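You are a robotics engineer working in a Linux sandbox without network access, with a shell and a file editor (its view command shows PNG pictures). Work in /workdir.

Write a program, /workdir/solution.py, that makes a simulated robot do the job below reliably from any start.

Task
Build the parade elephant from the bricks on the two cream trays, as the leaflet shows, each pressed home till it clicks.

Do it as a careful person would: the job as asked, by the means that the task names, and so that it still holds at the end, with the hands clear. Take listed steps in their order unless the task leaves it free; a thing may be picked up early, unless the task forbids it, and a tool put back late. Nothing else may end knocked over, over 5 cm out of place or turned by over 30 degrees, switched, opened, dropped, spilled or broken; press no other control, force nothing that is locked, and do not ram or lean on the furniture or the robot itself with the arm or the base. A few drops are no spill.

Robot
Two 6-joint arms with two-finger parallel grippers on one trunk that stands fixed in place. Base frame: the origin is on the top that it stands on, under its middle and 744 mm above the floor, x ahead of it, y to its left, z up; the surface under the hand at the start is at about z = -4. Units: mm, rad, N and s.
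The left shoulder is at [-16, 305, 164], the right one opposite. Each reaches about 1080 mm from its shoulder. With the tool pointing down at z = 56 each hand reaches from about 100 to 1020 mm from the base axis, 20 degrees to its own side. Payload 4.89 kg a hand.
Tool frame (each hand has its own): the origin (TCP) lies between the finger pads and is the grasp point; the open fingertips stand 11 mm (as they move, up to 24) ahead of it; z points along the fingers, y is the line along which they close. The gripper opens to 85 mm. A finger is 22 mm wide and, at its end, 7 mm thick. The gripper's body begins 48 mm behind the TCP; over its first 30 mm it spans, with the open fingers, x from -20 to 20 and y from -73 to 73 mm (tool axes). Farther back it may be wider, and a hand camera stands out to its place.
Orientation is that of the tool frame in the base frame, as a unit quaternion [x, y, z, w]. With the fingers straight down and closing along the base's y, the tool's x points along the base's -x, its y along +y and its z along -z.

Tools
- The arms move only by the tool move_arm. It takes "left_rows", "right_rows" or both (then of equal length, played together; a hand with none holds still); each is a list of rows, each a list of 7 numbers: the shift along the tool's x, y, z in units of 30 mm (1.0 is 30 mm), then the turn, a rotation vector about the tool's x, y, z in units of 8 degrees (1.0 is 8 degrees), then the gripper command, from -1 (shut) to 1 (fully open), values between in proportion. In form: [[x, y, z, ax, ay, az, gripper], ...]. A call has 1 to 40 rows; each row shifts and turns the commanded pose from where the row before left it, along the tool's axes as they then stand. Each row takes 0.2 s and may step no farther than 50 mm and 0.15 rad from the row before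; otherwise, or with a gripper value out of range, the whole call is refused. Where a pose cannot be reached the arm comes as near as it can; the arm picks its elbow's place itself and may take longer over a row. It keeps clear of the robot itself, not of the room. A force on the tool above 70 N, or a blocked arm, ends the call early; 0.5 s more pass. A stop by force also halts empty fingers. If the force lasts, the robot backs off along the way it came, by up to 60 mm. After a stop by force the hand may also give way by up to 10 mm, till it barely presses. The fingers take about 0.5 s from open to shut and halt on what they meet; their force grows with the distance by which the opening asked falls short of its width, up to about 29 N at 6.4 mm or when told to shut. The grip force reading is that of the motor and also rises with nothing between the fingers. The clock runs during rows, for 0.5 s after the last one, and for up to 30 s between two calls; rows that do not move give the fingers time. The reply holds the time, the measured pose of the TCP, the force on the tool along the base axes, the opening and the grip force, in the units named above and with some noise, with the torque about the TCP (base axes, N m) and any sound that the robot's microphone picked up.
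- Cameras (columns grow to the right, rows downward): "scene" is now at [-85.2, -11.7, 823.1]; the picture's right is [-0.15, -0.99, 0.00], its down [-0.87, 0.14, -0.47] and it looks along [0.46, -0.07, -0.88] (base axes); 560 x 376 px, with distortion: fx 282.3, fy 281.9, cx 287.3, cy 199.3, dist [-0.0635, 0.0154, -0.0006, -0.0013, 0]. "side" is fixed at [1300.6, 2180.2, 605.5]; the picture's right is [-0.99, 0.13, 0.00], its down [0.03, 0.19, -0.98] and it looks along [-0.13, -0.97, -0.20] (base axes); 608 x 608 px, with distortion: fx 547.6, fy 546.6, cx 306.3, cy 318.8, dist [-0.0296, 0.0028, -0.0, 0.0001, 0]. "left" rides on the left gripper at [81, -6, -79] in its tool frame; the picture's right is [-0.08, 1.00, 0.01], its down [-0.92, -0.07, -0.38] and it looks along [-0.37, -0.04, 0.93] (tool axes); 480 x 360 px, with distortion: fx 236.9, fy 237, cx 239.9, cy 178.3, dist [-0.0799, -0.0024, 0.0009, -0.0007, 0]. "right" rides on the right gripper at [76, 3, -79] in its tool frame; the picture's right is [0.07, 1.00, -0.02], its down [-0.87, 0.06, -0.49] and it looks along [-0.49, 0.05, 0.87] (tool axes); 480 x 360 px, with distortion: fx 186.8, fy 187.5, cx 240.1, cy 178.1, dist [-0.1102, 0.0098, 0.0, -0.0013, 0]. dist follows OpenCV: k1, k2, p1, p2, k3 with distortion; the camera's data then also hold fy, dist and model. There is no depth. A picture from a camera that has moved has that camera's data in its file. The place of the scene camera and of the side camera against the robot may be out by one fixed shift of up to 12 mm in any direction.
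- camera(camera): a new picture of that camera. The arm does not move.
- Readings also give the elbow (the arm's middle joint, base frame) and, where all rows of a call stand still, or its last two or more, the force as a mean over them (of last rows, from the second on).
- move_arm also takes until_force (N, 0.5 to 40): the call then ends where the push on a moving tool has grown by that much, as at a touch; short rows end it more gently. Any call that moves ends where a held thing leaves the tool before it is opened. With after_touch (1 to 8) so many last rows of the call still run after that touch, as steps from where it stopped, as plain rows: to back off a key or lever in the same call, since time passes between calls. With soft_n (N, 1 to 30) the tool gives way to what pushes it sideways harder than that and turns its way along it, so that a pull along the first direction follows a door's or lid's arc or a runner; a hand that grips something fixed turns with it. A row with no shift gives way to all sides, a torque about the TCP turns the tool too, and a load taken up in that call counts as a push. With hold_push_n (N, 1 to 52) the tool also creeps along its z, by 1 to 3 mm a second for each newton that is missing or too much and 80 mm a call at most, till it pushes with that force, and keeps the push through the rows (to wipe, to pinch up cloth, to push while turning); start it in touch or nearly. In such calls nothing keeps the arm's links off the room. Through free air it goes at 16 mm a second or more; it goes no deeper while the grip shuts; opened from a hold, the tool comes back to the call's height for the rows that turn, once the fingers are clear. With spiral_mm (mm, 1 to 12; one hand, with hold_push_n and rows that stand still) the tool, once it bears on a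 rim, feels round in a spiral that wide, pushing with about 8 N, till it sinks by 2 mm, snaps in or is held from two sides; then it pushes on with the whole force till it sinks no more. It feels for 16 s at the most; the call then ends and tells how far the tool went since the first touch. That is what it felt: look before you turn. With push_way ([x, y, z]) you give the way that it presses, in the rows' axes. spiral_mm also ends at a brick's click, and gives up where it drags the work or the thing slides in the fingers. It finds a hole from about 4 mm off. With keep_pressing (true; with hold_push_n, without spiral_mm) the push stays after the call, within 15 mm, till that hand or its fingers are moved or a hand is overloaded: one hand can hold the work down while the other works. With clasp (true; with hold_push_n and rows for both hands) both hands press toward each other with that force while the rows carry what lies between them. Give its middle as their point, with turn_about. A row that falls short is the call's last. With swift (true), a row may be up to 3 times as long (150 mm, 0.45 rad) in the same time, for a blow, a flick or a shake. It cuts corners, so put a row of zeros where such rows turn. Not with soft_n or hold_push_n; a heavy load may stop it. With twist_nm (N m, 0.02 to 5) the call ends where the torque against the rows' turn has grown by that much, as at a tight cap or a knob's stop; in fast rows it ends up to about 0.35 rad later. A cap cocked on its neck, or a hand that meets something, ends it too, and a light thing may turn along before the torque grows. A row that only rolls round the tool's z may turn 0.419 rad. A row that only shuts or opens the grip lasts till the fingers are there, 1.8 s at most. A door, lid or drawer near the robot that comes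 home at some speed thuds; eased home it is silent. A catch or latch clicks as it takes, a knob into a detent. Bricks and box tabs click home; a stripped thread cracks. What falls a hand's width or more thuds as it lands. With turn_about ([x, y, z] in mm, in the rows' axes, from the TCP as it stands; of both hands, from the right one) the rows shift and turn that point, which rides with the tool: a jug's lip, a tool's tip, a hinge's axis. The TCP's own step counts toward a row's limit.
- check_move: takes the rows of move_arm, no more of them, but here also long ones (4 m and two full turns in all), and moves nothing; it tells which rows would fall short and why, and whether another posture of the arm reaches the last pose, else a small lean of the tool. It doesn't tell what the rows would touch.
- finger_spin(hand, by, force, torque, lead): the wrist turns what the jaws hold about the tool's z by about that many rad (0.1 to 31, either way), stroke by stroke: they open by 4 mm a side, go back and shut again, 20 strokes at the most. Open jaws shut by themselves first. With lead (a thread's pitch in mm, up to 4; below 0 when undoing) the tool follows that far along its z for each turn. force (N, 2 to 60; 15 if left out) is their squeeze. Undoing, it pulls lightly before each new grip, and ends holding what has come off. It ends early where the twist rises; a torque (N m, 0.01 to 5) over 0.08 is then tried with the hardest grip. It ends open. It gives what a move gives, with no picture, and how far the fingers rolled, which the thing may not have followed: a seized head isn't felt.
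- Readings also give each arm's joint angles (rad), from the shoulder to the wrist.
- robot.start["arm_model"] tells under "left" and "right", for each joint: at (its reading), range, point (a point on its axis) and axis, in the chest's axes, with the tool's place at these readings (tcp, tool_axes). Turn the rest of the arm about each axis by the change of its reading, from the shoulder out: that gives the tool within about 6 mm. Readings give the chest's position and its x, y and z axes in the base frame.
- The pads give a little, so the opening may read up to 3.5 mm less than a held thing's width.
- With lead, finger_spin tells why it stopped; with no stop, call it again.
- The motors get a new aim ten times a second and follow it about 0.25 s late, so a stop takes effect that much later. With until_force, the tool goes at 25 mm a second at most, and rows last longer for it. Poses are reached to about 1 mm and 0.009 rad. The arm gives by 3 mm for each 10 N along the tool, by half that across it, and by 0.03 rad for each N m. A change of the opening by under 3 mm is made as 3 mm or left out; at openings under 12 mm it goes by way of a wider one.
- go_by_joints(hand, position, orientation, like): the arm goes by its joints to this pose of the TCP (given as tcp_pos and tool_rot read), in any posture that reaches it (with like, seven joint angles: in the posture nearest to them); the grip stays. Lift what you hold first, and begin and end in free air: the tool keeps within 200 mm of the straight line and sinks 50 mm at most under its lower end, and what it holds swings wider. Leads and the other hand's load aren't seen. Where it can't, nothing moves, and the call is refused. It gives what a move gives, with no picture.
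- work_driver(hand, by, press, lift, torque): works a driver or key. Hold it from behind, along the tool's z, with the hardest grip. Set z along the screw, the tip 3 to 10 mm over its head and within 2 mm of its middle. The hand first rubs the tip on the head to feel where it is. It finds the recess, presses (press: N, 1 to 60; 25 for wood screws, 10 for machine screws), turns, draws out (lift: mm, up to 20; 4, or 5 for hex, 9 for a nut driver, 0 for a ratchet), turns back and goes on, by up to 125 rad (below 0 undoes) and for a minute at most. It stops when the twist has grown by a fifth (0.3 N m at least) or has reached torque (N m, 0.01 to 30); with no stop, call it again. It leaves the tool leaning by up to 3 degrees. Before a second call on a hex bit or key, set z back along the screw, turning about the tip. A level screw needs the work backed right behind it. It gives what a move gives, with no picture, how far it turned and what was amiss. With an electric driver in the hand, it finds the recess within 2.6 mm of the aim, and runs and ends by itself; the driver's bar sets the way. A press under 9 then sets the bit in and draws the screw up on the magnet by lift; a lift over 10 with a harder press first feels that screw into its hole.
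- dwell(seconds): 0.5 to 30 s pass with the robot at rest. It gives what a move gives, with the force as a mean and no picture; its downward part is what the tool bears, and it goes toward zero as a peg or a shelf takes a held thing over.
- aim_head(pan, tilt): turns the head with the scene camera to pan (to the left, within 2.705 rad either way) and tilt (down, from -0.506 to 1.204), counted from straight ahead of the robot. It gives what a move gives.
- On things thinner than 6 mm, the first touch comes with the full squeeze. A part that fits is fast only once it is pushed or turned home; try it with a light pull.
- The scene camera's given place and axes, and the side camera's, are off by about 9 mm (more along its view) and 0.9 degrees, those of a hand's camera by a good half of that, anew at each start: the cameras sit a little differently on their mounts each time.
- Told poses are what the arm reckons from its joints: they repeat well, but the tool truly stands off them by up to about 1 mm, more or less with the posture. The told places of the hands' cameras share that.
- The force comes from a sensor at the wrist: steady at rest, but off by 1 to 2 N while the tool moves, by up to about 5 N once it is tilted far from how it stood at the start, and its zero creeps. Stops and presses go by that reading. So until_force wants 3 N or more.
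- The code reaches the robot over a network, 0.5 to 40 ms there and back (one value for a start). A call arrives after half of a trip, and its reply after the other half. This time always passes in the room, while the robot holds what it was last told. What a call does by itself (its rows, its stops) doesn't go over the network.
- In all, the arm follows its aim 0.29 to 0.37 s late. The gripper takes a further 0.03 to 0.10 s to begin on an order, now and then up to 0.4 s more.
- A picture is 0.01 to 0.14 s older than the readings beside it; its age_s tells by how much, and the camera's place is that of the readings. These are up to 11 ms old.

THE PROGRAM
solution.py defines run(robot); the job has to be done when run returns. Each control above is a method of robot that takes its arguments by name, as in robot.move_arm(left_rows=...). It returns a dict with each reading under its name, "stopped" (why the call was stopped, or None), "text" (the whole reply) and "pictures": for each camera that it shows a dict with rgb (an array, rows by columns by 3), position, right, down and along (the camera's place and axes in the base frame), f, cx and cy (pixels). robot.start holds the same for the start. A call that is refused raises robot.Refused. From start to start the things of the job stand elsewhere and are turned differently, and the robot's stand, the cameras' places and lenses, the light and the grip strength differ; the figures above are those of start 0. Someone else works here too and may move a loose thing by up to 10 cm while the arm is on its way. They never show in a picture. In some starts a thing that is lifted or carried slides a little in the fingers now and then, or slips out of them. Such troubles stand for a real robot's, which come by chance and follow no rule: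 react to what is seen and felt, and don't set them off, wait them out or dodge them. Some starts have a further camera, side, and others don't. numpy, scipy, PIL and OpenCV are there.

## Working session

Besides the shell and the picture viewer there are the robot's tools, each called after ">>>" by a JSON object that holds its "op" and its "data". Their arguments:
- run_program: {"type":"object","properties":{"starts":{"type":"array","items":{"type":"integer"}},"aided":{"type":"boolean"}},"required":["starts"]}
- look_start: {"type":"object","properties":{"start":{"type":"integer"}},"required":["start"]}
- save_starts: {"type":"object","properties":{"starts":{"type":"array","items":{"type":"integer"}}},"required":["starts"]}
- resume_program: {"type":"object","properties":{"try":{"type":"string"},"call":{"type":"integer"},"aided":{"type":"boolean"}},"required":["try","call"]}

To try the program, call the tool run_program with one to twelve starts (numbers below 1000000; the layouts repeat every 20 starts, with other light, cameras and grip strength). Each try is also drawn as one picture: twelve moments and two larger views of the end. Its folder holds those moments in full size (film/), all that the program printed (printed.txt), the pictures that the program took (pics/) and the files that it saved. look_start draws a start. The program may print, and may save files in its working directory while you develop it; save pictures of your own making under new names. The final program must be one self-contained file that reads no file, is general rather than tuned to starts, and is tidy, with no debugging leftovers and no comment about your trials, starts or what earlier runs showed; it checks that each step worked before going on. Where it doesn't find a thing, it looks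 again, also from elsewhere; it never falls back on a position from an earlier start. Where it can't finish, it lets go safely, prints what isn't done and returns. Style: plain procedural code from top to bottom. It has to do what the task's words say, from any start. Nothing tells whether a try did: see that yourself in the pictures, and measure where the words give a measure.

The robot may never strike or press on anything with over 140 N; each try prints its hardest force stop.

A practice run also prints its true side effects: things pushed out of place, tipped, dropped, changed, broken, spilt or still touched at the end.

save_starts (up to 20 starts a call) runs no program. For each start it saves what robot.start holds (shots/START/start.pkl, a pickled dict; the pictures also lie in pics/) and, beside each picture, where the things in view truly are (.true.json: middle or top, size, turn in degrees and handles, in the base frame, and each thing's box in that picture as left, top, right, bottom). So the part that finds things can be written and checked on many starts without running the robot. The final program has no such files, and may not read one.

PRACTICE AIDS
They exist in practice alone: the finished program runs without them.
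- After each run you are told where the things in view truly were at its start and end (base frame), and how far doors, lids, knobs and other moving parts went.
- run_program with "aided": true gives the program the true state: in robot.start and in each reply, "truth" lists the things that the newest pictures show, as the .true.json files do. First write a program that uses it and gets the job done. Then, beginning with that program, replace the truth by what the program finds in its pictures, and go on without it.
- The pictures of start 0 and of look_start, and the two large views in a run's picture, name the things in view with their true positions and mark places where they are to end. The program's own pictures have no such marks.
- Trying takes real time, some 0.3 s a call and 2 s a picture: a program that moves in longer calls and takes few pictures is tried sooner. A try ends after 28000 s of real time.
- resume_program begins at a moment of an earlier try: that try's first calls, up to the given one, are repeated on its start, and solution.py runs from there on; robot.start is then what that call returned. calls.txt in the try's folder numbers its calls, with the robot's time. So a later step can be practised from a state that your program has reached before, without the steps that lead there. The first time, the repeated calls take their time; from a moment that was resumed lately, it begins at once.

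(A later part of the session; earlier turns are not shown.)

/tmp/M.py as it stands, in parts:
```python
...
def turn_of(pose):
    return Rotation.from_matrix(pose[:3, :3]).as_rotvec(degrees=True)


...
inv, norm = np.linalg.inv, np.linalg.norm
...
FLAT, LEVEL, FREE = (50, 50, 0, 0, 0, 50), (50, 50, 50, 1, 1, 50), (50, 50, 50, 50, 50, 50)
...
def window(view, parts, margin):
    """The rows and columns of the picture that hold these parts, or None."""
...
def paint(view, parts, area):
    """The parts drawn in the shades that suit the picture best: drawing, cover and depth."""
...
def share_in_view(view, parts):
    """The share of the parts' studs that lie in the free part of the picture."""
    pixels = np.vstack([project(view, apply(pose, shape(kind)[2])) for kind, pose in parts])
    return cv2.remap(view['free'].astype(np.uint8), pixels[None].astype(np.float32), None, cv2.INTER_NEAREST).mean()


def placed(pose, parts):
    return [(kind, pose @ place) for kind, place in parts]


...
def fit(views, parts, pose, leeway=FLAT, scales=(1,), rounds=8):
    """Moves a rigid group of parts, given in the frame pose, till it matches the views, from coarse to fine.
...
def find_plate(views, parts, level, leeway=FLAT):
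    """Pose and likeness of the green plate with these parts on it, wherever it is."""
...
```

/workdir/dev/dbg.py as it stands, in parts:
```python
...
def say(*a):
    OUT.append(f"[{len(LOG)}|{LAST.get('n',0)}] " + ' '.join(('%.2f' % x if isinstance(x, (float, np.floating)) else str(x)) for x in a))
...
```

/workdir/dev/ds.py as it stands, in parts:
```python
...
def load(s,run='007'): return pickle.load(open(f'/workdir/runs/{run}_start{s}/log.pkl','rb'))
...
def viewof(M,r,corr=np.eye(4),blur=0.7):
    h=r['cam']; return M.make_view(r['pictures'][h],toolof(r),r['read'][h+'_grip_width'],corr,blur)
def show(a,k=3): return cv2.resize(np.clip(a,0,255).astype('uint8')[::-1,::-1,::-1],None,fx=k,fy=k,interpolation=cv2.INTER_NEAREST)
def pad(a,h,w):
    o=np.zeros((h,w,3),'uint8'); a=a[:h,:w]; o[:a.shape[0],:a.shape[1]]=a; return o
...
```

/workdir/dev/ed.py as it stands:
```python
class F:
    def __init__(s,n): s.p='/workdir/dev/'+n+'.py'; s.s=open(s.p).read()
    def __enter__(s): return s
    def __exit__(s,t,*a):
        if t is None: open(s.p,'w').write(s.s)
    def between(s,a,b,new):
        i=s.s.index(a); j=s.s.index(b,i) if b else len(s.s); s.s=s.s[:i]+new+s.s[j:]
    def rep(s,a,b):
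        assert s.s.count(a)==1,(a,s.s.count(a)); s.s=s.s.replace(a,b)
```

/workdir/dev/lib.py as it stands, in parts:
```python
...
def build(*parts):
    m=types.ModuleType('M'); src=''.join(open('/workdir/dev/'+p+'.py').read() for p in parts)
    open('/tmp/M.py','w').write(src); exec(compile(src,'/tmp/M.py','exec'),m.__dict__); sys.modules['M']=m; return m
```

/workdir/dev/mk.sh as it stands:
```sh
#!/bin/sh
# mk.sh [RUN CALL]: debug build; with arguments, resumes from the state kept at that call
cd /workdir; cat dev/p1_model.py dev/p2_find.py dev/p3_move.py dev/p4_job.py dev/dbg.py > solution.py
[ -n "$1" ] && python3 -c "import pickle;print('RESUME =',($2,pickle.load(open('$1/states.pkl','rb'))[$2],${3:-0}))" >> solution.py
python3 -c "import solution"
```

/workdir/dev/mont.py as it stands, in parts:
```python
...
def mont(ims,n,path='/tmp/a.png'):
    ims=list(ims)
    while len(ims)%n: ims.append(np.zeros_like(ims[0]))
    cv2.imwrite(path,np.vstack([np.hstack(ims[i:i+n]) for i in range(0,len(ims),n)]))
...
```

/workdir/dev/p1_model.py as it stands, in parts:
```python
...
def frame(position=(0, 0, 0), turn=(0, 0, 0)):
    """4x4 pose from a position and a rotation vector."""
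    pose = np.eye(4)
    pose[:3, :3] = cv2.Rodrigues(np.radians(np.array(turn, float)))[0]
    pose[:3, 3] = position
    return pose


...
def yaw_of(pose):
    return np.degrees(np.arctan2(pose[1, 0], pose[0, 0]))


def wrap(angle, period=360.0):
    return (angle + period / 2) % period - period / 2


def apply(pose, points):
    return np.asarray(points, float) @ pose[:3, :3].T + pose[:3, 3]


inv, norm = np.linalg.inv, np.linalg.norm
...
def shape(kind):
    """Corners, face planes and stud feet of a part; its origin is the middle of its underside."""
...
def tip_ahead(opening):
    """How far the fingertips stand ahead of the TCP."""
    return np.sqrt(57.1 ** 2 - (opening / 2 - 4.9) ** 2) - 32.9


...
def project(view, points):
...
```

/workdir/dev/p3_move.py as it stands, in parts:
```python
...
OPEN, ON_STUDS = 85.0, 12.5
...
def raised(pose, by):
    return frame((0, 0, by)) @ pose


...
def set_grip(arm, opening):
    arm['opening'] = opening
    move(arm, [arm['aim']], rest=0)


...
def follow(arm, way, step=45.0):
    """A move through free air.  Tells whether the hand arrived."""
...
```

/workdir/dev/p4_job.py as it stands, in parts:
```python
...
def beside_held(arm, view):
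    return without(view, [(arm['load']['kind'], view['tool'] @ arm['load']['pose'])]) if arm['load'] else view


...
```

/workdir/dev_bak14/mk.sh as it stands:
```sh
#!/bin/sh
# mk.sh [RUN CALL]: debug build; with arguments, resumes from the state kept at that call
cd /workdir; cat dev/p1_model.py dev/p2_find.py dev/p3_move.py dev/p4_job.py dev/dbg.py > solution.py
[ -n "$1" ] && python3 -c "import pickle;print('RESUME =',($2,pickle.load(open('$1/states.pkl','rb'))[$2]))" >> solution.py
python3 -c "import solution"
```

View /workdir/runs/016_start19/film.png

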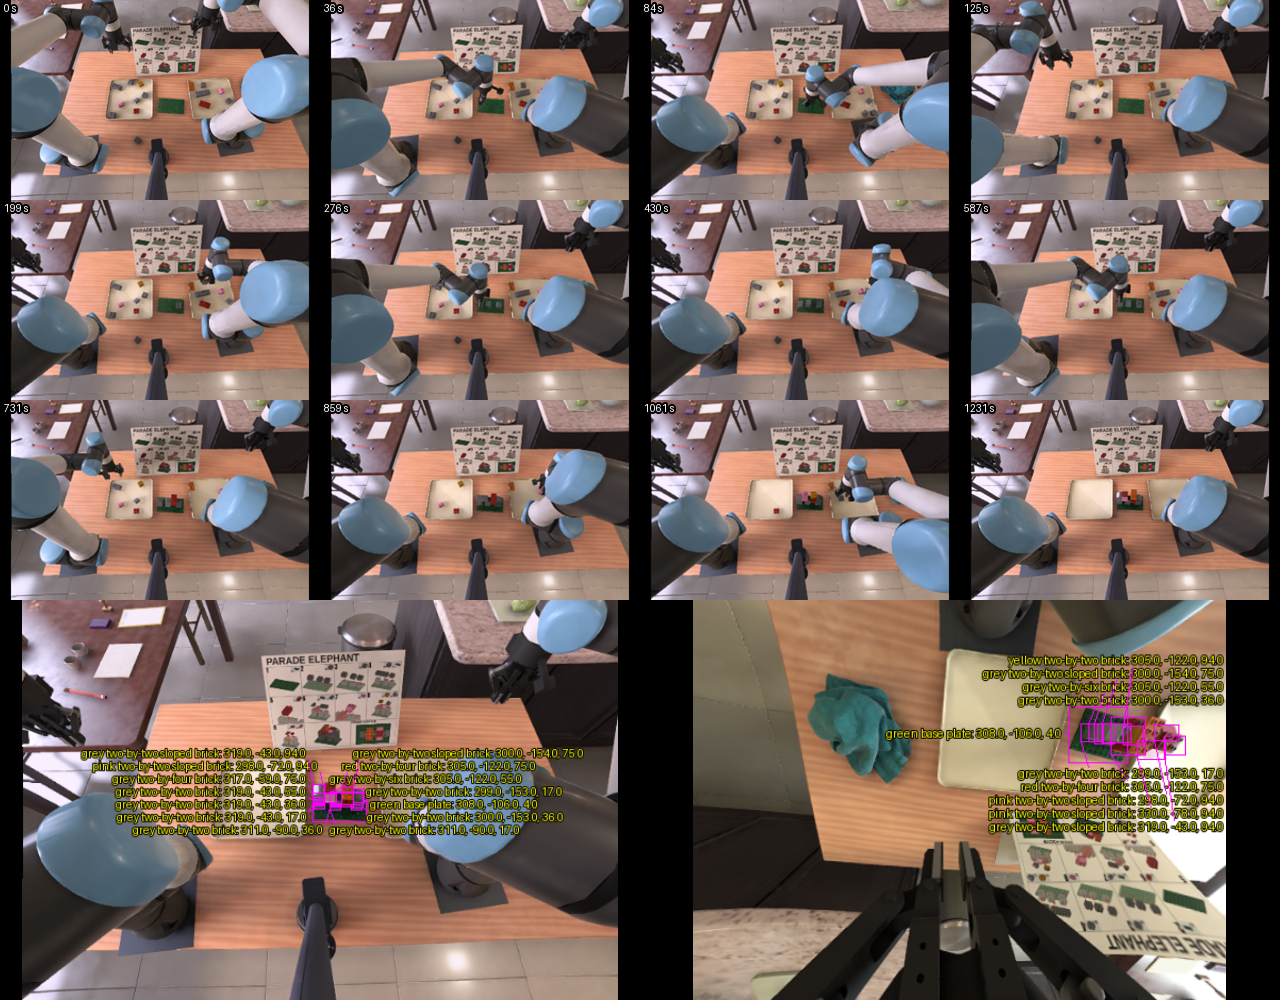

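```bash
cd /workdir && grep -n "STOPPED" -B6 -A3 runs/016_start9/out.txt | cut -c1-330; awk '/===== 4 grey 2x6/,/===== 5/' runs/016_start9/out.txt | grep -v "     slip" | cut -c1-200
```

```text
67-[39|170]   touch [0.32 0.17 3.3 ] 0 [-0.3 -0.8  0.1]
68-[40|171]   plate [-0.21 -0.01 -0.13] 0.72 0.72
69-[40|171]   miss 0.70 [0.52 0.33 3.3 ] True
70-[40|172] HEARD click
71-[40|172]   PRESS grey 2x2 (0, 0) [ 0.59 -0.24  0.3 ] 1 [-0.2 -0.3  1.3]
72-[40|177]   top 0 0 [-0.21 -0.75 -0.05 -0.33 -0.1  -0.07] 17.50 1
73:[40|178] STOPPED stopped in row 1 (left hand): the held thing left the tool; the commanded pose is now the measured one
74-[40|178] ===== 3 grey 2x2 -3 0 1
75-[41|181] inspect grey 2x2 [321.09 197.1   89.06] 0.88
76-[41|181]   beside pink slope [360.75 252.97 165.14] 0.91
[63|331] ===== 4 grey 2x6 -1 0 2
[64|336] inspect grey 2x6 [ 350.1  -377.83   13.28] 0.83
[64|337] grasp (0, 0, 6.5, 5, 0, np.float64(9.5)) True
[65|339]   pre [ 0.39  0.61  0.    0.   -0.   -0.1 ] 0.80
[65|342]   gripped 31.50 [-0.01  0.03 -0.03 -0.09 -0.24  0.07]
[66|346]   held [ 0.22  1.4  -0.03  0.01 -0.17 -0.76] 0.75
[66|346]   plate [1.69 0.14 1.56] 0.51 0.56
[67|349] seek plate [254.26  -6.7   -6.06  -0.    -0.    33.42] 0.85
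[68|352]   held [ 0.11  1.03 -0.04  0.01 -0.33 -0.68] 0.76
[68|352]   plate [ 1.8   0.87 -0.25] 0.54 0.59
[69|355] seek plate [254.44  -6.74  -6.06  -0.    -0.    33.36] 0.86
[70|358]   held [ 0.21  1.1  -0.03  0.02 -0.1  -0.72] 0.77
[70|358]   plate [ 1.71  0.95 -0.09] 0.53 0.58
[71|361] seek plate [254.2   -6.45  -6.06  -0.    -0.    33.39] 0.86
[72|364]   held [ 0.06  1.12 -0.03  0.02 -0.18 -0.79] 0.77
[72|364]   plate [ 1.66  0.59 -0.16] 0.56 0.60
[72|366] set down [275.56 210.88  27.73   0.   180.     0.  ] -15.00 0.18
[72|367]    at [-0.44  0.22 -0.17  0.   -0.11 -0.11]
[73|374] inspect grey 2x6 [276.04 210.84  -0.59] 0.86
[73|375] grasp (0, 0, 6.5, 5, 0, np.float64(50.0)) True
[74|377]   pre [ 0.16 -0.25  0.   -0.   -0.   -0.09] 0.83
[74|380]   gripped 31.50 [-0.37 -0.44  0.1   0.23  0.11 -0.25]
[75|384]   held [ 1.15 -0.38  0.08 -0.    0.71  0.89] 0.76
[75|384]   SLIPPED [-0.3  -0.38  2.01 -0.   -0.34  0.85] 0.80
[75|384]   plate [ 1.82 -1.34 -1.69] 0.46 0.55
[76|387] seek plate [254.1   -6.71  -6.03   0.    -0.    31.85] 0.86
[77|390]   held [ 0.53  0.39 -0.01 -0.01 -0.05 -0.12] 0.81
[77|390]   plate [ 1.78 -0.99 -0.18] 0.46 0.56
[78|393] seek plate [253.94  -6.79  -6.03   0.    -0.    31.74] 0.87
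[79|396]   held [ 0.68  0.13  0.02 -0.01  0.2   0.07] 0.81
[79|396]   plate [ 1.74 -0.96  0.04] 0.47 0.57
[80|399] seek plate [253.78  -6.69  -6.03   0.    -0.    31.8 ] 0.87
[81|402]   held [ 0.51  0.12  0.02 -0.01  0.23  0.01] 0.79
[81|402]   plate [ 1.8  -1.17 -0.18] 0.47 0.56
[81|404] set down [ 388.42 -347.74   29.62    0.    180.      0.  ] -15.00 0.11
[81|405]    at [ 0.22 -0.56 -0.88  0.23  0.    0.23]
[81|410] BY JOINTS
[82|414] inspect grey 2x6 [ 388.36 -347.63    0.68] 0.84
[82|415] grasp (0, 0, 6.5, 5, 0, np.float64(30.6)) True
[83|417]   pre [ 0.26  0.58  0.   -0.   -0.   -0.05] 0.80
[83|420]   gripped 31.50 [ 0.27 -0.47  0.07 -0.    0.23  0.11]
[84|424]   held [ 0.08  1.31 -0.03  0.01 -0.54 -0.52] 0.73
[84|424]   plate [2.04 0.72 1.41] 0.51 0.55
[85|427] seek plate [254.34  -6.84  -6.06  -0.    -0.    33.36] 0.86
[86|430]   held [ 0.08  1.07 -0.04  0.01 -0.5  -0.54] 0.72
[86|430]   plate [ 1.72  0.91 -0.1 ] 0.51 0.54
[86|434]   touch [-0.3  -0.1   3.84] 0 [0.2 0.6 0.1]
[87|435]   plate [ 0.14 -0.27  0.1 ] 0.46 0.48
[87|435]   miss 0.60 [-0.43  0.2   3.84] True
[87|436] HEARD click
[87|436]   PRESS grey 2x6 (0, 0) [ 0.31  0.32 -0.16] 1 [-0.2  0.4 -0.4]
[87|441]   top -32 0 [ 0.    0.45 -0.28  0.22  0.07  0.26] 12.20 1
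[87|444]   top 32 0 [-0.26  0.05 -0.28  0.03 -0.11 -0.25] 12.20 1
[87|445] ===== 5 red 2x4 -1 0 3
```

```bash
cd /workdir && cat dev/ov.py dev/lib.py dev/mont.py; grep -n "seek" -B4 runs/016_start19/out.txt | tail -22 | cut -c1-200
```

```text
import sys; sys.path.insert(0,'/workdir/dev')
import lib; M=lib.build('p1_model','p2_find')
from M import *
from ds import *
from mont import mont
L=pickle.load(open(sys.argv[1]+'/log.pkl','rb')); O=[]; k=int(sys.argv[4]) if len(sys.argv)>4 else 4
for i in eval(sys.argv[3]):
    r=L[i]; v=viewof(M,r,r['corr'],r['blur'])
    parts=[(r['load']['kind'],v['tool']@r['load']['pose'])] if 'load' in r else [(r['part']['kind'],r['part']['pose'])]
    p,l=fit([v],alone(parts[0][0]),parts[0][1],(5,5,5,1,5,1) if 'load' in r else FLAT); parts=[(parts[0][0],p)]
    w=window(v,parts,12); d=paint(v,parts,w)[0]; print(i,l)
    O+=[pad(show(v['rgb'][w],k),400,400),pad(show(d*(0.4+0.6*v['free'][w][...,None]),k),400,400)]
mont(O,int(sys.argv[2]))
import types,sys
def build(*parts):
    m=types.ModuleType('M'); src=''.join(open('/workdir/dev/'+p+'.py').read() for p in parts)
    open('/tmp/M.py','w').write(src); exec(compile(src,'/tmp/M.py','exec'),m.__dict__); sys.modules['M']=m; return m
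import sys,pickle,cv2,numpy as np
def mont(ims,n,path='/tmp/a.png'):
    ims=list(ims)
    while len(ims)%n: ims.append(np.zeros_like(ims[0]))
    cv2.imwrite(path,np.vstack([np.hstack(ims[i:i+n]) for i in range(0,len(ims),n)]))
if __name__=='__main__':
    L=pickle.load(open(sys.argv[1]+'/log.pkl','rb'))
    idx=eval(sys.argv[3]) if len(sys.argv)>3 else range(len(L))
    ims=[]
    for i in idx:
        r=L[i]; im=r['pictures'][r['cam']]['rgb'][::-1,::-1,::-1].copy()
        cv2.putText(im,f"{i} {r['tag']}",(5,15),0,0.5,(0,255,255),1); ims.append(im)
    mont(ims,int(sys.argv[2]))
1:[1|7] seek plate [ 288.9  -112.    -14.54   -0.33   -0.03   78.09] 0.75
2-[6|22] calib 5 0.08 [ 285.06 -109.06   -1.93    0.      0.     77.95]
3-[6|26] calibrated [ 3.9  -1.1  -7.51  0.28 -0.57  0.09] -0.76 0.80
4:[7|31] seek plate [284.15 -99.59  -9.4   -0.49   0.59  78.88] 0.80
--
156-[74|377]   gripped 31.60 [ 0.11  0.59  0.11 -0.14 -0.33 -0.09]
157-[75|381]   held [ 0.47  0.62 -0.    0.02  0.17 -0.12] 0.73
158-[75|381]      slip [ 0.72  0.61 -0.22  0.03  0.35 -0.12] 0.73
159-[75|381]   plate [ 0.43 -0.36  0.47] 0.63 0.66
160:[76|384] seek plate [ 291.38 -108.62   -0.92   -0.     -0.     79.1 ] 0.80
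--
309-[116|627]   gripped 31.60 [-0.1  -0.11 -0.19  0.35 -0.23  0.24]
310-[117|631]   held [-0.46  0.65 -0.01  0.01  0.02 -0.18] 0.81
311-[117|631]      slip [ 0.06  0.63 -0.57  0.01  0.25 -0.1 ] 0.81
312-[117|631]   plate [-1.5  -8.92  2.57] 0.81 0.00
313:[118|634] seek plate [ 307.97 -106.38   -0.92    0.      0.     79.96] 0.86
```

```bash
cd /workdir && cat dev/ds.py; cat > dev/t13.py <<'E'
import sys; sys.path.insert(0,'/workdir/dev')
import lib; M=lib.build('p1_model','p2_find','p3_move','p4_job')
from M import *
from ds import *
from mont import mont
np.set_printoptions(precision=2, suppress=True, linewidth=200)
def six(T): return np.r_[T[:3, 3], turn_of(T)]
L=pickle.load(open(sys.argv[1]+'/log.pkl','rb')); O=[]
for i in eval(sys.argv[2]):
    r=L[i]; v=viewof(M,r,r['corr'],r['blur'])
    v=beside_held({'load':r['load']},v)
    before=raised(r['P'],r['table']-r['P'][2,3])
    for sc in [(1,),(4,2,1)]:
        p,l=fit([v],r['built'],before,FLAT,sc); print(i,sc,six(inv(before)@p),l,share_in_view(v,placed(p,r['built'])))
    q,l=find_plate([v],r['built'],r['table']); print('  else',six(inv(before)@q),l,share_in_view(v,placed(q,r['built'])))
    parts=placed(p,r['built']); w=window(v,parts,12); d=paint(v,parts,w)[0]
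    O+=[pad(show(v['rgb'][w],3),600,500),pad(show(d*(0.4+0.6*v['free'][w][...,None]),3),600,500)]
mont(O,2)
E
rm -f /tmp/a.png; python3 dev/t13.py runs/016_start9 "[67,76]"
```

```text
import pickle,numpy as np,cv2,time
from scipy.spatial.transform import Rotation
np.set_printoptions(precision=2,suppress=True,linewidth=200)
STARTS=(0,1,2,4,6,7,9,13,15,17,18,19)
def load(s,run='007'): return pickle.load(open(f'/workdir/runs/{run}_start{s}/log.pkl','rb'))
def toolof(r):
    h=r['cam']; T=np.eye(4); T[:3,3]=r['read'][h+'_tcp_pos']; T[:3,:3]=Rotation.from_quat(r['read'][h+'_tool_rot']).as_matrix(); return T
def viewof(M,r,corr=np.eye(4),blur=0.7):
    h=r['cam']; return M.make_view(r['pictures'][h],toolof(r),r['read'][h+'_grip_width'],corr,blur)
def show(a,k=3): return cv2.resize(np.clip(a,0,255).astype('uint8')[::-1,::-1,::-1],None,fx=k,fy=k,interpolation=cv2.INTER_NEAREST)
def pad(a,h,w):
    o=np.zeros((h,w,3),'uint8'); a=a[:h,:w]; o[:a.shape[0],:a.shape[1]]=a; return o
def kindof(t):
    n=t['name']; return 'base' if 'base' in n else n.split()[0]+' '+('slope' if 'slop' in n else '2x6' if 'six' in n else '2x4' if 'four' in n else '2x2')
67 (1,) [ 1.82  0.87 -0.   -0.   -0.   -0.24] 0.5372240292755041 0.2840909090909091
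67 (4, 2, 1) [ 1.86  0.86 -0.   -0.   -0.   -0.25] 0.5356943319466981 0.2840909090909091
  else [  2.02   0.86  -0.    -0.     0.   179.84] 0.585236425765536 0.3522727272727273
76 (1,) [ 1.69 -0.97 -0.   -0.   -0.   -0.18] 0.46083249151706696 0.25
76 (4, 2, 1) [ 1.67 -0.97 -0.   -0.   -0.   -0.19] 0.46056371182203293 0.25
  else [  1.7   -0.97  -0.    -0.     0.   179.87] 0.5581423166123303 0.3181818181818182
```

View /tmp/a.png

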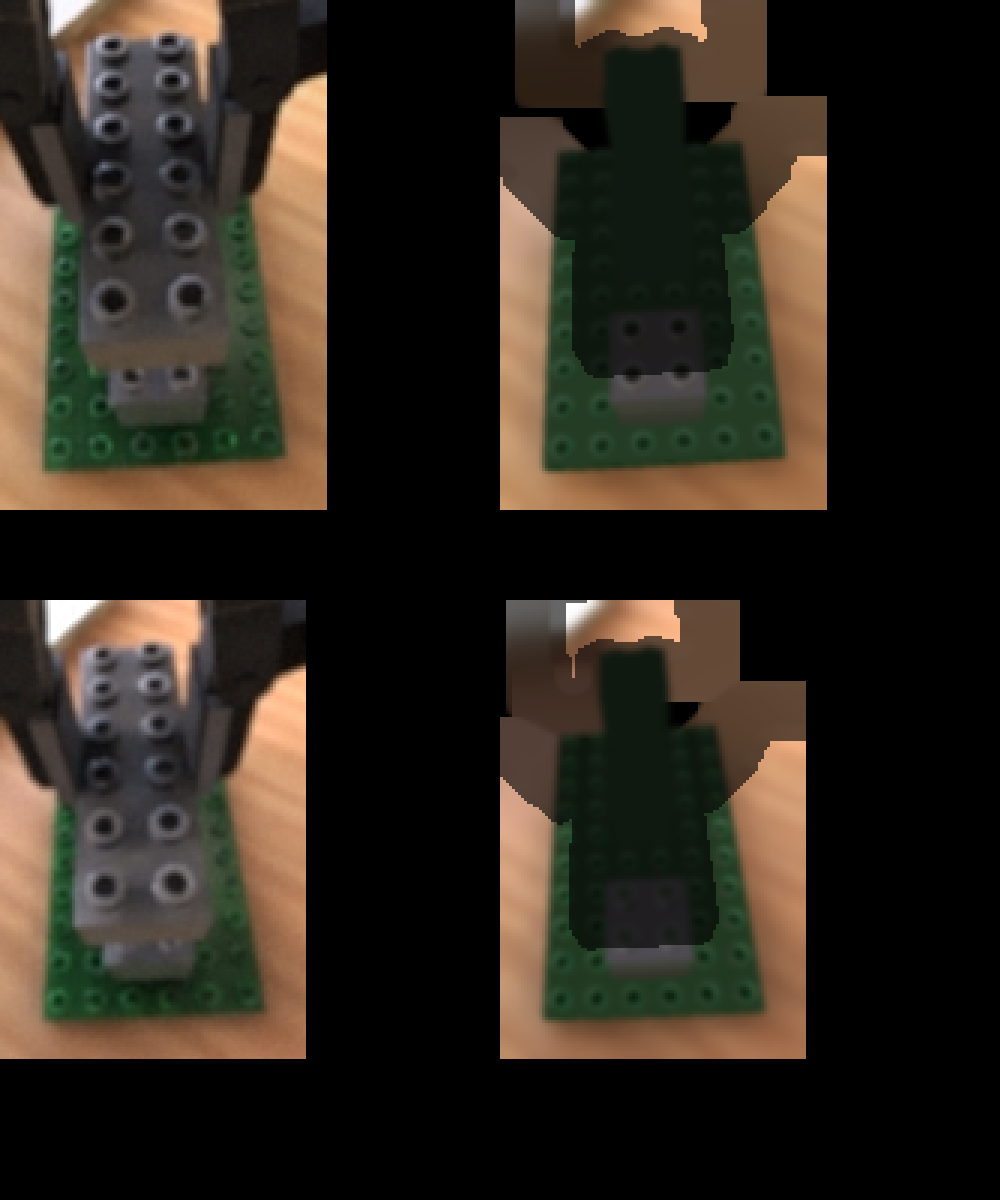

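```bash
cd /workdir && for s in 19 6; do echo "## $s"; grep -E "=====|plate|PRESS|top " runs/016_start$s/out.txt | sed -n '/===== 5/,$p' | cut -c1-130; done
```

```text
## 19
[78|402] ===== 5 red 2x4 -1 0 3
[83|430]   plate [ 1.1  -0.6  -0.14] 0.77 0.00
[84|435]   plate [0.22 0.35 0.01] 0.74 0.00
[84|436]   PRESS red 2x4 (0, 0) [ 0.25 -0.76  0.39] 1 [ 0.2 -0.7  0.6]
[84|441]   top 0 0 [-0.29  0.37 -0.14  0.03  0.34  0.25] 12.30 1
[84|442] ===== 6 grey 2x4 3 0 3
[87|457]   plate [-0.68 -0.19 -0.49] 0.59 0.18
[88|462]   plate [ 0.11 -0.07  0.23] 0.58 0.57
[88|463]   PRESS grey 2x4 (0, 0) [0.16 0.15 0.73] 1 [0.7 0.  0. ]
[88|468]   top -24 0 [-0.06 -0.22  0.12  0.16 -0.02 -0.06] 12.30 1
[88|471]   top 16 0 [-0.41  0.76  0.32 -0.   -0.    0.35] 7.30 1
[88|472] ===== 6 grey slope -3 0 3
[89|475]   beside red plate [275.78 102.32  87.47] 0.88
[91|485]   plate [ 0.53 -4.32 -1.12] 0.81 0.00
[92|490]   plate [ 0.89 -0.28  0.05] 0.75 0.00
[93|493]   plate [ 0.79 -0.05 -0.08] 0.75 0.00
[94|496]   plate [ 0.81 -0.26  0.01] 0.75 0.00
[94|497]   PRESS grey slope (0, 0) [-1.23 -0.08  0.62] 1 [ 0.4 -0.3  0.1]
[94|502]   top -6 0 [-0.31  0.61  0.22  0.16 -0.02 -0.31] 12.00 1
[94|503] ===== 7 pink slope 2 -1 4
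[97|519]   plate [-0.62 -0.63  0.64] 0.77 0.00
[98|524]   plate [-0.2  -0.39  0.01] 0.75 0.00
[98|525]   PRESS pink slope (0, 0) [ 0.67 -0.33  0.2 ] 1 [ 0.2 -0.6  1. ]
[98|530]   top -6 0 [ 0.65 -0.21  0.06 -0.14 -0.22  0.19] 12.90 1
[98|531] ===== 7 pink slope 2 1 4
[101|546]   plate [ 1.74 -0.52 -0.46] 0.78 0.00
[102|551]   plate [-0.36  0.21  0.09] 0.75 0.00
[103|554]   plate [-0.16 -0.12  0.13] 0.75 0.00
[103|555]   PRESS pink slope (0, 0) [ 0.09 -0.08  4.5 ] 0 [ 0.6 -0.3  0. ]
[104|556]   plate [ 0.17  0.07 -0.05] 0.75 0.00
[105|559]   plate [ 0.45 -0.38 -0.26] 0.76 0.00
[105|560]   PRESS pink slope (0, 0) [-0.75 -0.01  4.31] 0 [ 0.6 -0.7  0.4]
[106|561]   plate [-0.1   0.05 -0.02] 0.75 0.00
[107|564]   plate [ 0.13 -0.52 -0.16] 0.75 0.00
[107|565]   PRESS pink slope (1, 0) [0.39 0.42 0.3 ] 1 [ 0.5 -0.1  0.1]
[107|570]   top -6 0 [ 0.4   0.56  0.22 -0.13 -0.1   0.25] 7.60 1
[107|571] ===== 8 yellow 2x2 -1 0 4
[110|584]   plate [ 0.62 -0.6  -0.04] 0.78 0.00
[111|589]   plate [-0.08  0.18  0.01] 0.77 0.00
[112|592]   plate [0.14 0.11 0.01] 0.76 0.00
[112|593]   PRESS yellow 2x2 (0, 0) [-0.3  -0.13  0.1 ] 1 [ 0.6 -0.5 -0.4]
[112|598]   top 0 0 [0.02 0.56 0.52 0.41 0.04 0.16] 11.20 1
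[112|599] ===== 8 grey slope 4 0 4
[117|631]   plate [-1.5  -8.92  2.57] 0.81 0.00
[118|634] seek plate [ 307.97 -106.38   -0.92    0.      0.     79.96] 0.86
[119|637]   plate [-0.5  -0.47  0.04] 0.81 0.00
[120|642]   plate [-0.16 -0.29  0.39] 0.72 0.00
[120|643]   PRESS grey slope (0, 0) [-0.02 -0.19  0.31] 1 [0.6 0.3 1.2]
[120|648]   top -6 0 [ 0.74  0.3   0.06  0.15 -0.18  0.05] 12.00 1
[120|649] ===== 9 orange plate -1 0 5
[121|652] inspect orange plate [ 405.61 -261.83  175.29] 0.80
[123|667] inspect orange plate [ 340.   -348.42   90.59] 0.87
[125|677]   plate [ 1.7   0.42 -0.28] 0.81 0.00
[126|682]   plate [ 0.44 -0.16 -0.01] 0.74 0.00
[126|683]   PRESS orange plate (0, 0) [-0.2  -0.33  0.31] 1 [0.2 0.  1. ]
[126|688]   top 0 0 [-0.07  0.39 -0.04 -0.   -0.    0.31] 12.90 1
[126|689] ===== 9 red plate 2 0 5
[127|694] inspect red plate [275.8  102.2   87.54] 0.89
[129|704]   plate [-1.25  0.13 -0.24] 0.84 0.00
[130|709]   plate [ 0.27  0.04 -0.02] 0.82 0.00
[130|710]   PRESS red plate (0, 0) [-0.64 -0.12  0.21] 1 [ 1.2 -0.7 -0.2]
[130|715]   top 0 0 [-0.44  0.66  0.32  0.09  0.07  0.13] 8.10 1
## 6
[81|413] ===== 5 red 2x4 -1 0 3
[86|441]   plate [-0.82 -2.32  0.13] 0.79 0.00
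[87|446]   plate [-0.13  0.29  0.11] 0.76 0.00
[87|447]   PRESS red 2x4 (0, 0) [-0.41 -0.6   0.27] 1 [0.4 1.1 1.2]
[87|452]   top 0 0 [ 0.12 -0.12  0.12 -0.06  0.25  0.18] 12.50 1
[87|453] ===== 6 grey 2x4 3 0 3
[90|468]   plate [-1.94 -0.46  0.51] 0.57 0.57
[91|473]   plate [-0.45 -0.56  0.02] 0.56 0.56
[91|474]   PRESS grey 2x4 (0, 0) [0.02 0.43 0.51] 1 [-0.8  0.5  2.3]
[91|479]   top -24 0 [-0.29 -0.6   0.02 -0.23  0.02 -0.19] 11.70 1
[91|482]   top 16 0 [-0.78 -0.28 -0.18 -0.11  0.01  0.16] 11.20 1
[91|483] ===== 6 grey slope -3 0 3
[94|498]   plate [0.28 3.34 0.97] 0.81 0.00
[95|503]   plate [ 0.9   0.26 -0.18] 0.82 0.00
[96|506]   plate [ 0.05 -0.32 -0.44] 0.81 0.00
[96|507]   PRESS grey slope (0, 0) [-0.43 -0.22  0.61] 1 [0.5 0.7 1. ]
[96|512]   top -6 0 [-0.67  0.37  0.02  0.13  0.22 -0.07] 9.10 1
[96|513] ===== 7 pink slope 2 -1 4
[99|526]   plate [-0.16 -0.56  0.41] 0.77 0.00
[100|531]   plate [-0.52  0.11 -0.15] 0.75 0.00
[100|532]   PRESS pink slope (0, 0) [ 0.04 -0.69  0.47] 1 [0.9 0.3 2.2]
[100|537]   top -6 0 [ 1.01  0.63  0.12  0.05 -0.41  0.02] 12.50 1
[100|538] ===== 7 pink slope 2 1 4
[101|543]   beside orange plate [ 290.4  -313.76  100.68] 0.89
[105|570]   plate [-0.81 -0.83 -0.06] 0.82 0.00
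[106|575]   plate [-0.23 -0.25 -0.08] 0.73 0.00
[106|576]   PRESS pink slope (0, 0) [-0.   -0.12  0.4 ] 1 [0.9 0.9 2. ]
[106|581]   top -6 0 [0.77 0.61 0.12 0.1  0.24 0.12] 18.70 1
[106|582] ===== 8 yellow 2x2 -1 0 4
[111|612]   plate [-1.98 -2.01  0.23] 0.78 0.00
[112|617]   plate [-0.25 -0.09  0.14] 0.75 0.00
[112|618]   PRESS yellow 2x2 (0, 0) [-0.51  0.63  0.9 ] 1 [-0.8 -0.1  0.7]
[112|623]   top 0 0 [ 0.25 -0.37  0.32 -0.01 -0.11 -0.15] 22.40 1
[112|624] ===== 8 grey slope 4 0 4
[115|637]   plate [-0.01  0.55 -0.29] 0.83 0.00
[116|642]   plate [-0.29  0.2   0.02] 0.79 0.00
[117|645]   plate [-0.38 -0.29  0.  ] 0.80 0.00
[117|646]   PRESS grey slope (0, 0) [0.56 0.73 0.4 ] 1 [-1.  -0.1  1.1]
[117|651]   top -6 0 [ 0.69  0.59  0.12  0.14  0.33 -0.07] 12.50 1
[117|652] ===== 9 orange plate -1 0 5
[118|657] inspect orange plate [ 289.84 -312.93  100.74] 0.92
[120|667]   plate [-0.33  2.12  0.19] 0.80 0.00
[121|672]   plate [ 0.2  -0.11  0.08] 0.77 0.00
[121|673]   PRESS orange plate (0, 0) [-0.72 -0.48 -0.12] 1 [0.8 1.1 1.9]
[121|678]   top 0 0 [-0.    0.22  0.02  0.01  0.16  0.01] 12.70 1
[121|679] ===== 9 red plate 2 0 5
[122|684] inspect red plate [184.37 186.92  33.64] 0.88
[124|694]   plate [ 0.65 -1.21  0.86] 0.77 0.00
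[125|699]   plate [-0.53 -0.06 -0.05] 0.74 0.00
[125|700]   PRESS red plate (0, 0) [ 0.21  0.31 -0.21] 1 [-1.1  0.3  1.6]
[125|705]   top 0 0 [-0.54 -0.11 -0.08  0.01  0.11 -0.02] 12.50 1
```

```bash
cd /workdir/dev && grep -n "share_in_view\|ON_STUDS" p*.py && python3 - <<'E'
from ed import F
with F('p1_model') as f:
    f.between("def share_in_view","def placed",'''def studs_in_view(view, parts):
    """For each stud of the parts, whether it lies in the free part of the picture."""
    pixels = np.vstack([project(view, apply(pose, shape(kind)[2])) for kind, pose in parts])
    return cv2.remap(view['free'].astype(np.uint8), pixels[None].astype(np.float32), None, cv2.INTER_NEAREST) > 0


''')
    f.rep("""    weights = [min(1.0, share_in_view(view, placed(pose, parts)) / 0.4) for view in views]
""","""    studs = [studs_in_view(view, placed(pose, parts)) for view in views]
    weights = [min(1.0, max(seen.mean() / 0.4, seen.sum() / 20)) for seen in studs]
""")
with F('p3_move') as f:
    f.rep('''def press(arm''','''def back_off(arm, goal):
    """Leaves a contact slowly; goes on if the call ends early as the fingers come free."""
    return any(follow(arm, [goal], 15) for _ in range(3))


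def press(arm''')
with F('p4_job') as f:
    f.rep("share_in_view(views[-1], [(kind, pose)]) == 1","studs_in_view(views[-1], [(kind, pose)]).all()")
    f.between("    doubtful = likeness","    return scene['plate'] is pose",'''    say('  plate', six(inv(before) @ pose)[[0, 1, 5]], likeness)
    if likeness < 0.7 or len(scene['built']) < 4:
        other, score = find_plate([view], scene['built'], scene['table'])
        if score > likeness and (norm((other - pose)[:3, 3]) > 4 or abs(wrap(yaw_of(other) - yaw_of(pose), 180)) > 4):
            say('  ELSEWHERE', six(inv(before) @ other)[[0, 1, 5]], score)
            return False
    moved = norm(apply(pose, shape('base')[0]) - apply(before, shape('base')[0]), axis=1).max()
    if likeness > 0.5 and moved < 8:
        scene['plate'] = pose
''')
    f.rep("        follow(arm, [raised(arm['aim'], 50)])\n","        back_off(arm, raised(arm['aim'], 50))\n")
    f.rep("    follow(arm, [raised(arm['aim'], 40)], 15)\n","    back_off(arm, raised(arm['aim'], 40))\n")
    f.rep("follow(arm, [raised(arm['aim'], 30)], 15)","back_off(arm, raised(arm['aim'], 30))")
    f.rep("follow(arm, [arm['aim'] @ frame((0, 0, -35))], 15)","back_off(arm, arm['aim'] @ frame((0, 0, -35)))")
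    f.rep("""    arm['opening'], heights = ON_STUDS, []
""","""    set_grip(arm, 0)
    heights = []
""")
    f.rep("STUD_HEIGHT + tip_ahead(ON_STUDS)","STUD_HEIGHT + tip_ahead(0)")
    f.rep("follow(arm, [raised(arm['aim'], 14 - heights[-1])], 10)","back_off(arm, raised(arm['aim'], 14 - heights[-1]))")
E
./mk.sh
```

```text
p1_model.py:340:def share_in_view(view, parts):
p1_model.py:370:    weights = [min(1.0, share_in_view(view, placed(pose, parts)) / 0.4) for view in views]
p3_move.py:5:OPEN, ON_STUDS = 85.0, 12.5
p4_job.py:178:            near = norm(pose[:2, 3] - spot) < 80 and share_in_view(views[-1], [(kind, pose)]) == 1
p4_job.py:336:    top = frame(summit + (0, 0, tip_ahead(ON_STUDS)), (0, 0, yaw_of(as_it_lies(part)[0])))
p4_job.py:337:    arm['opening'] = ON_STUDS
p4_job.py:558:    arm['opening'], heights = ON_STUDS, []
p4_job.py:561:            top = scene['plate'] @ place @ frame((x + shift, 0, KINDS[kind][3] + STUD_HEIGHT + tip_ahead(ON_STUDS)))
```

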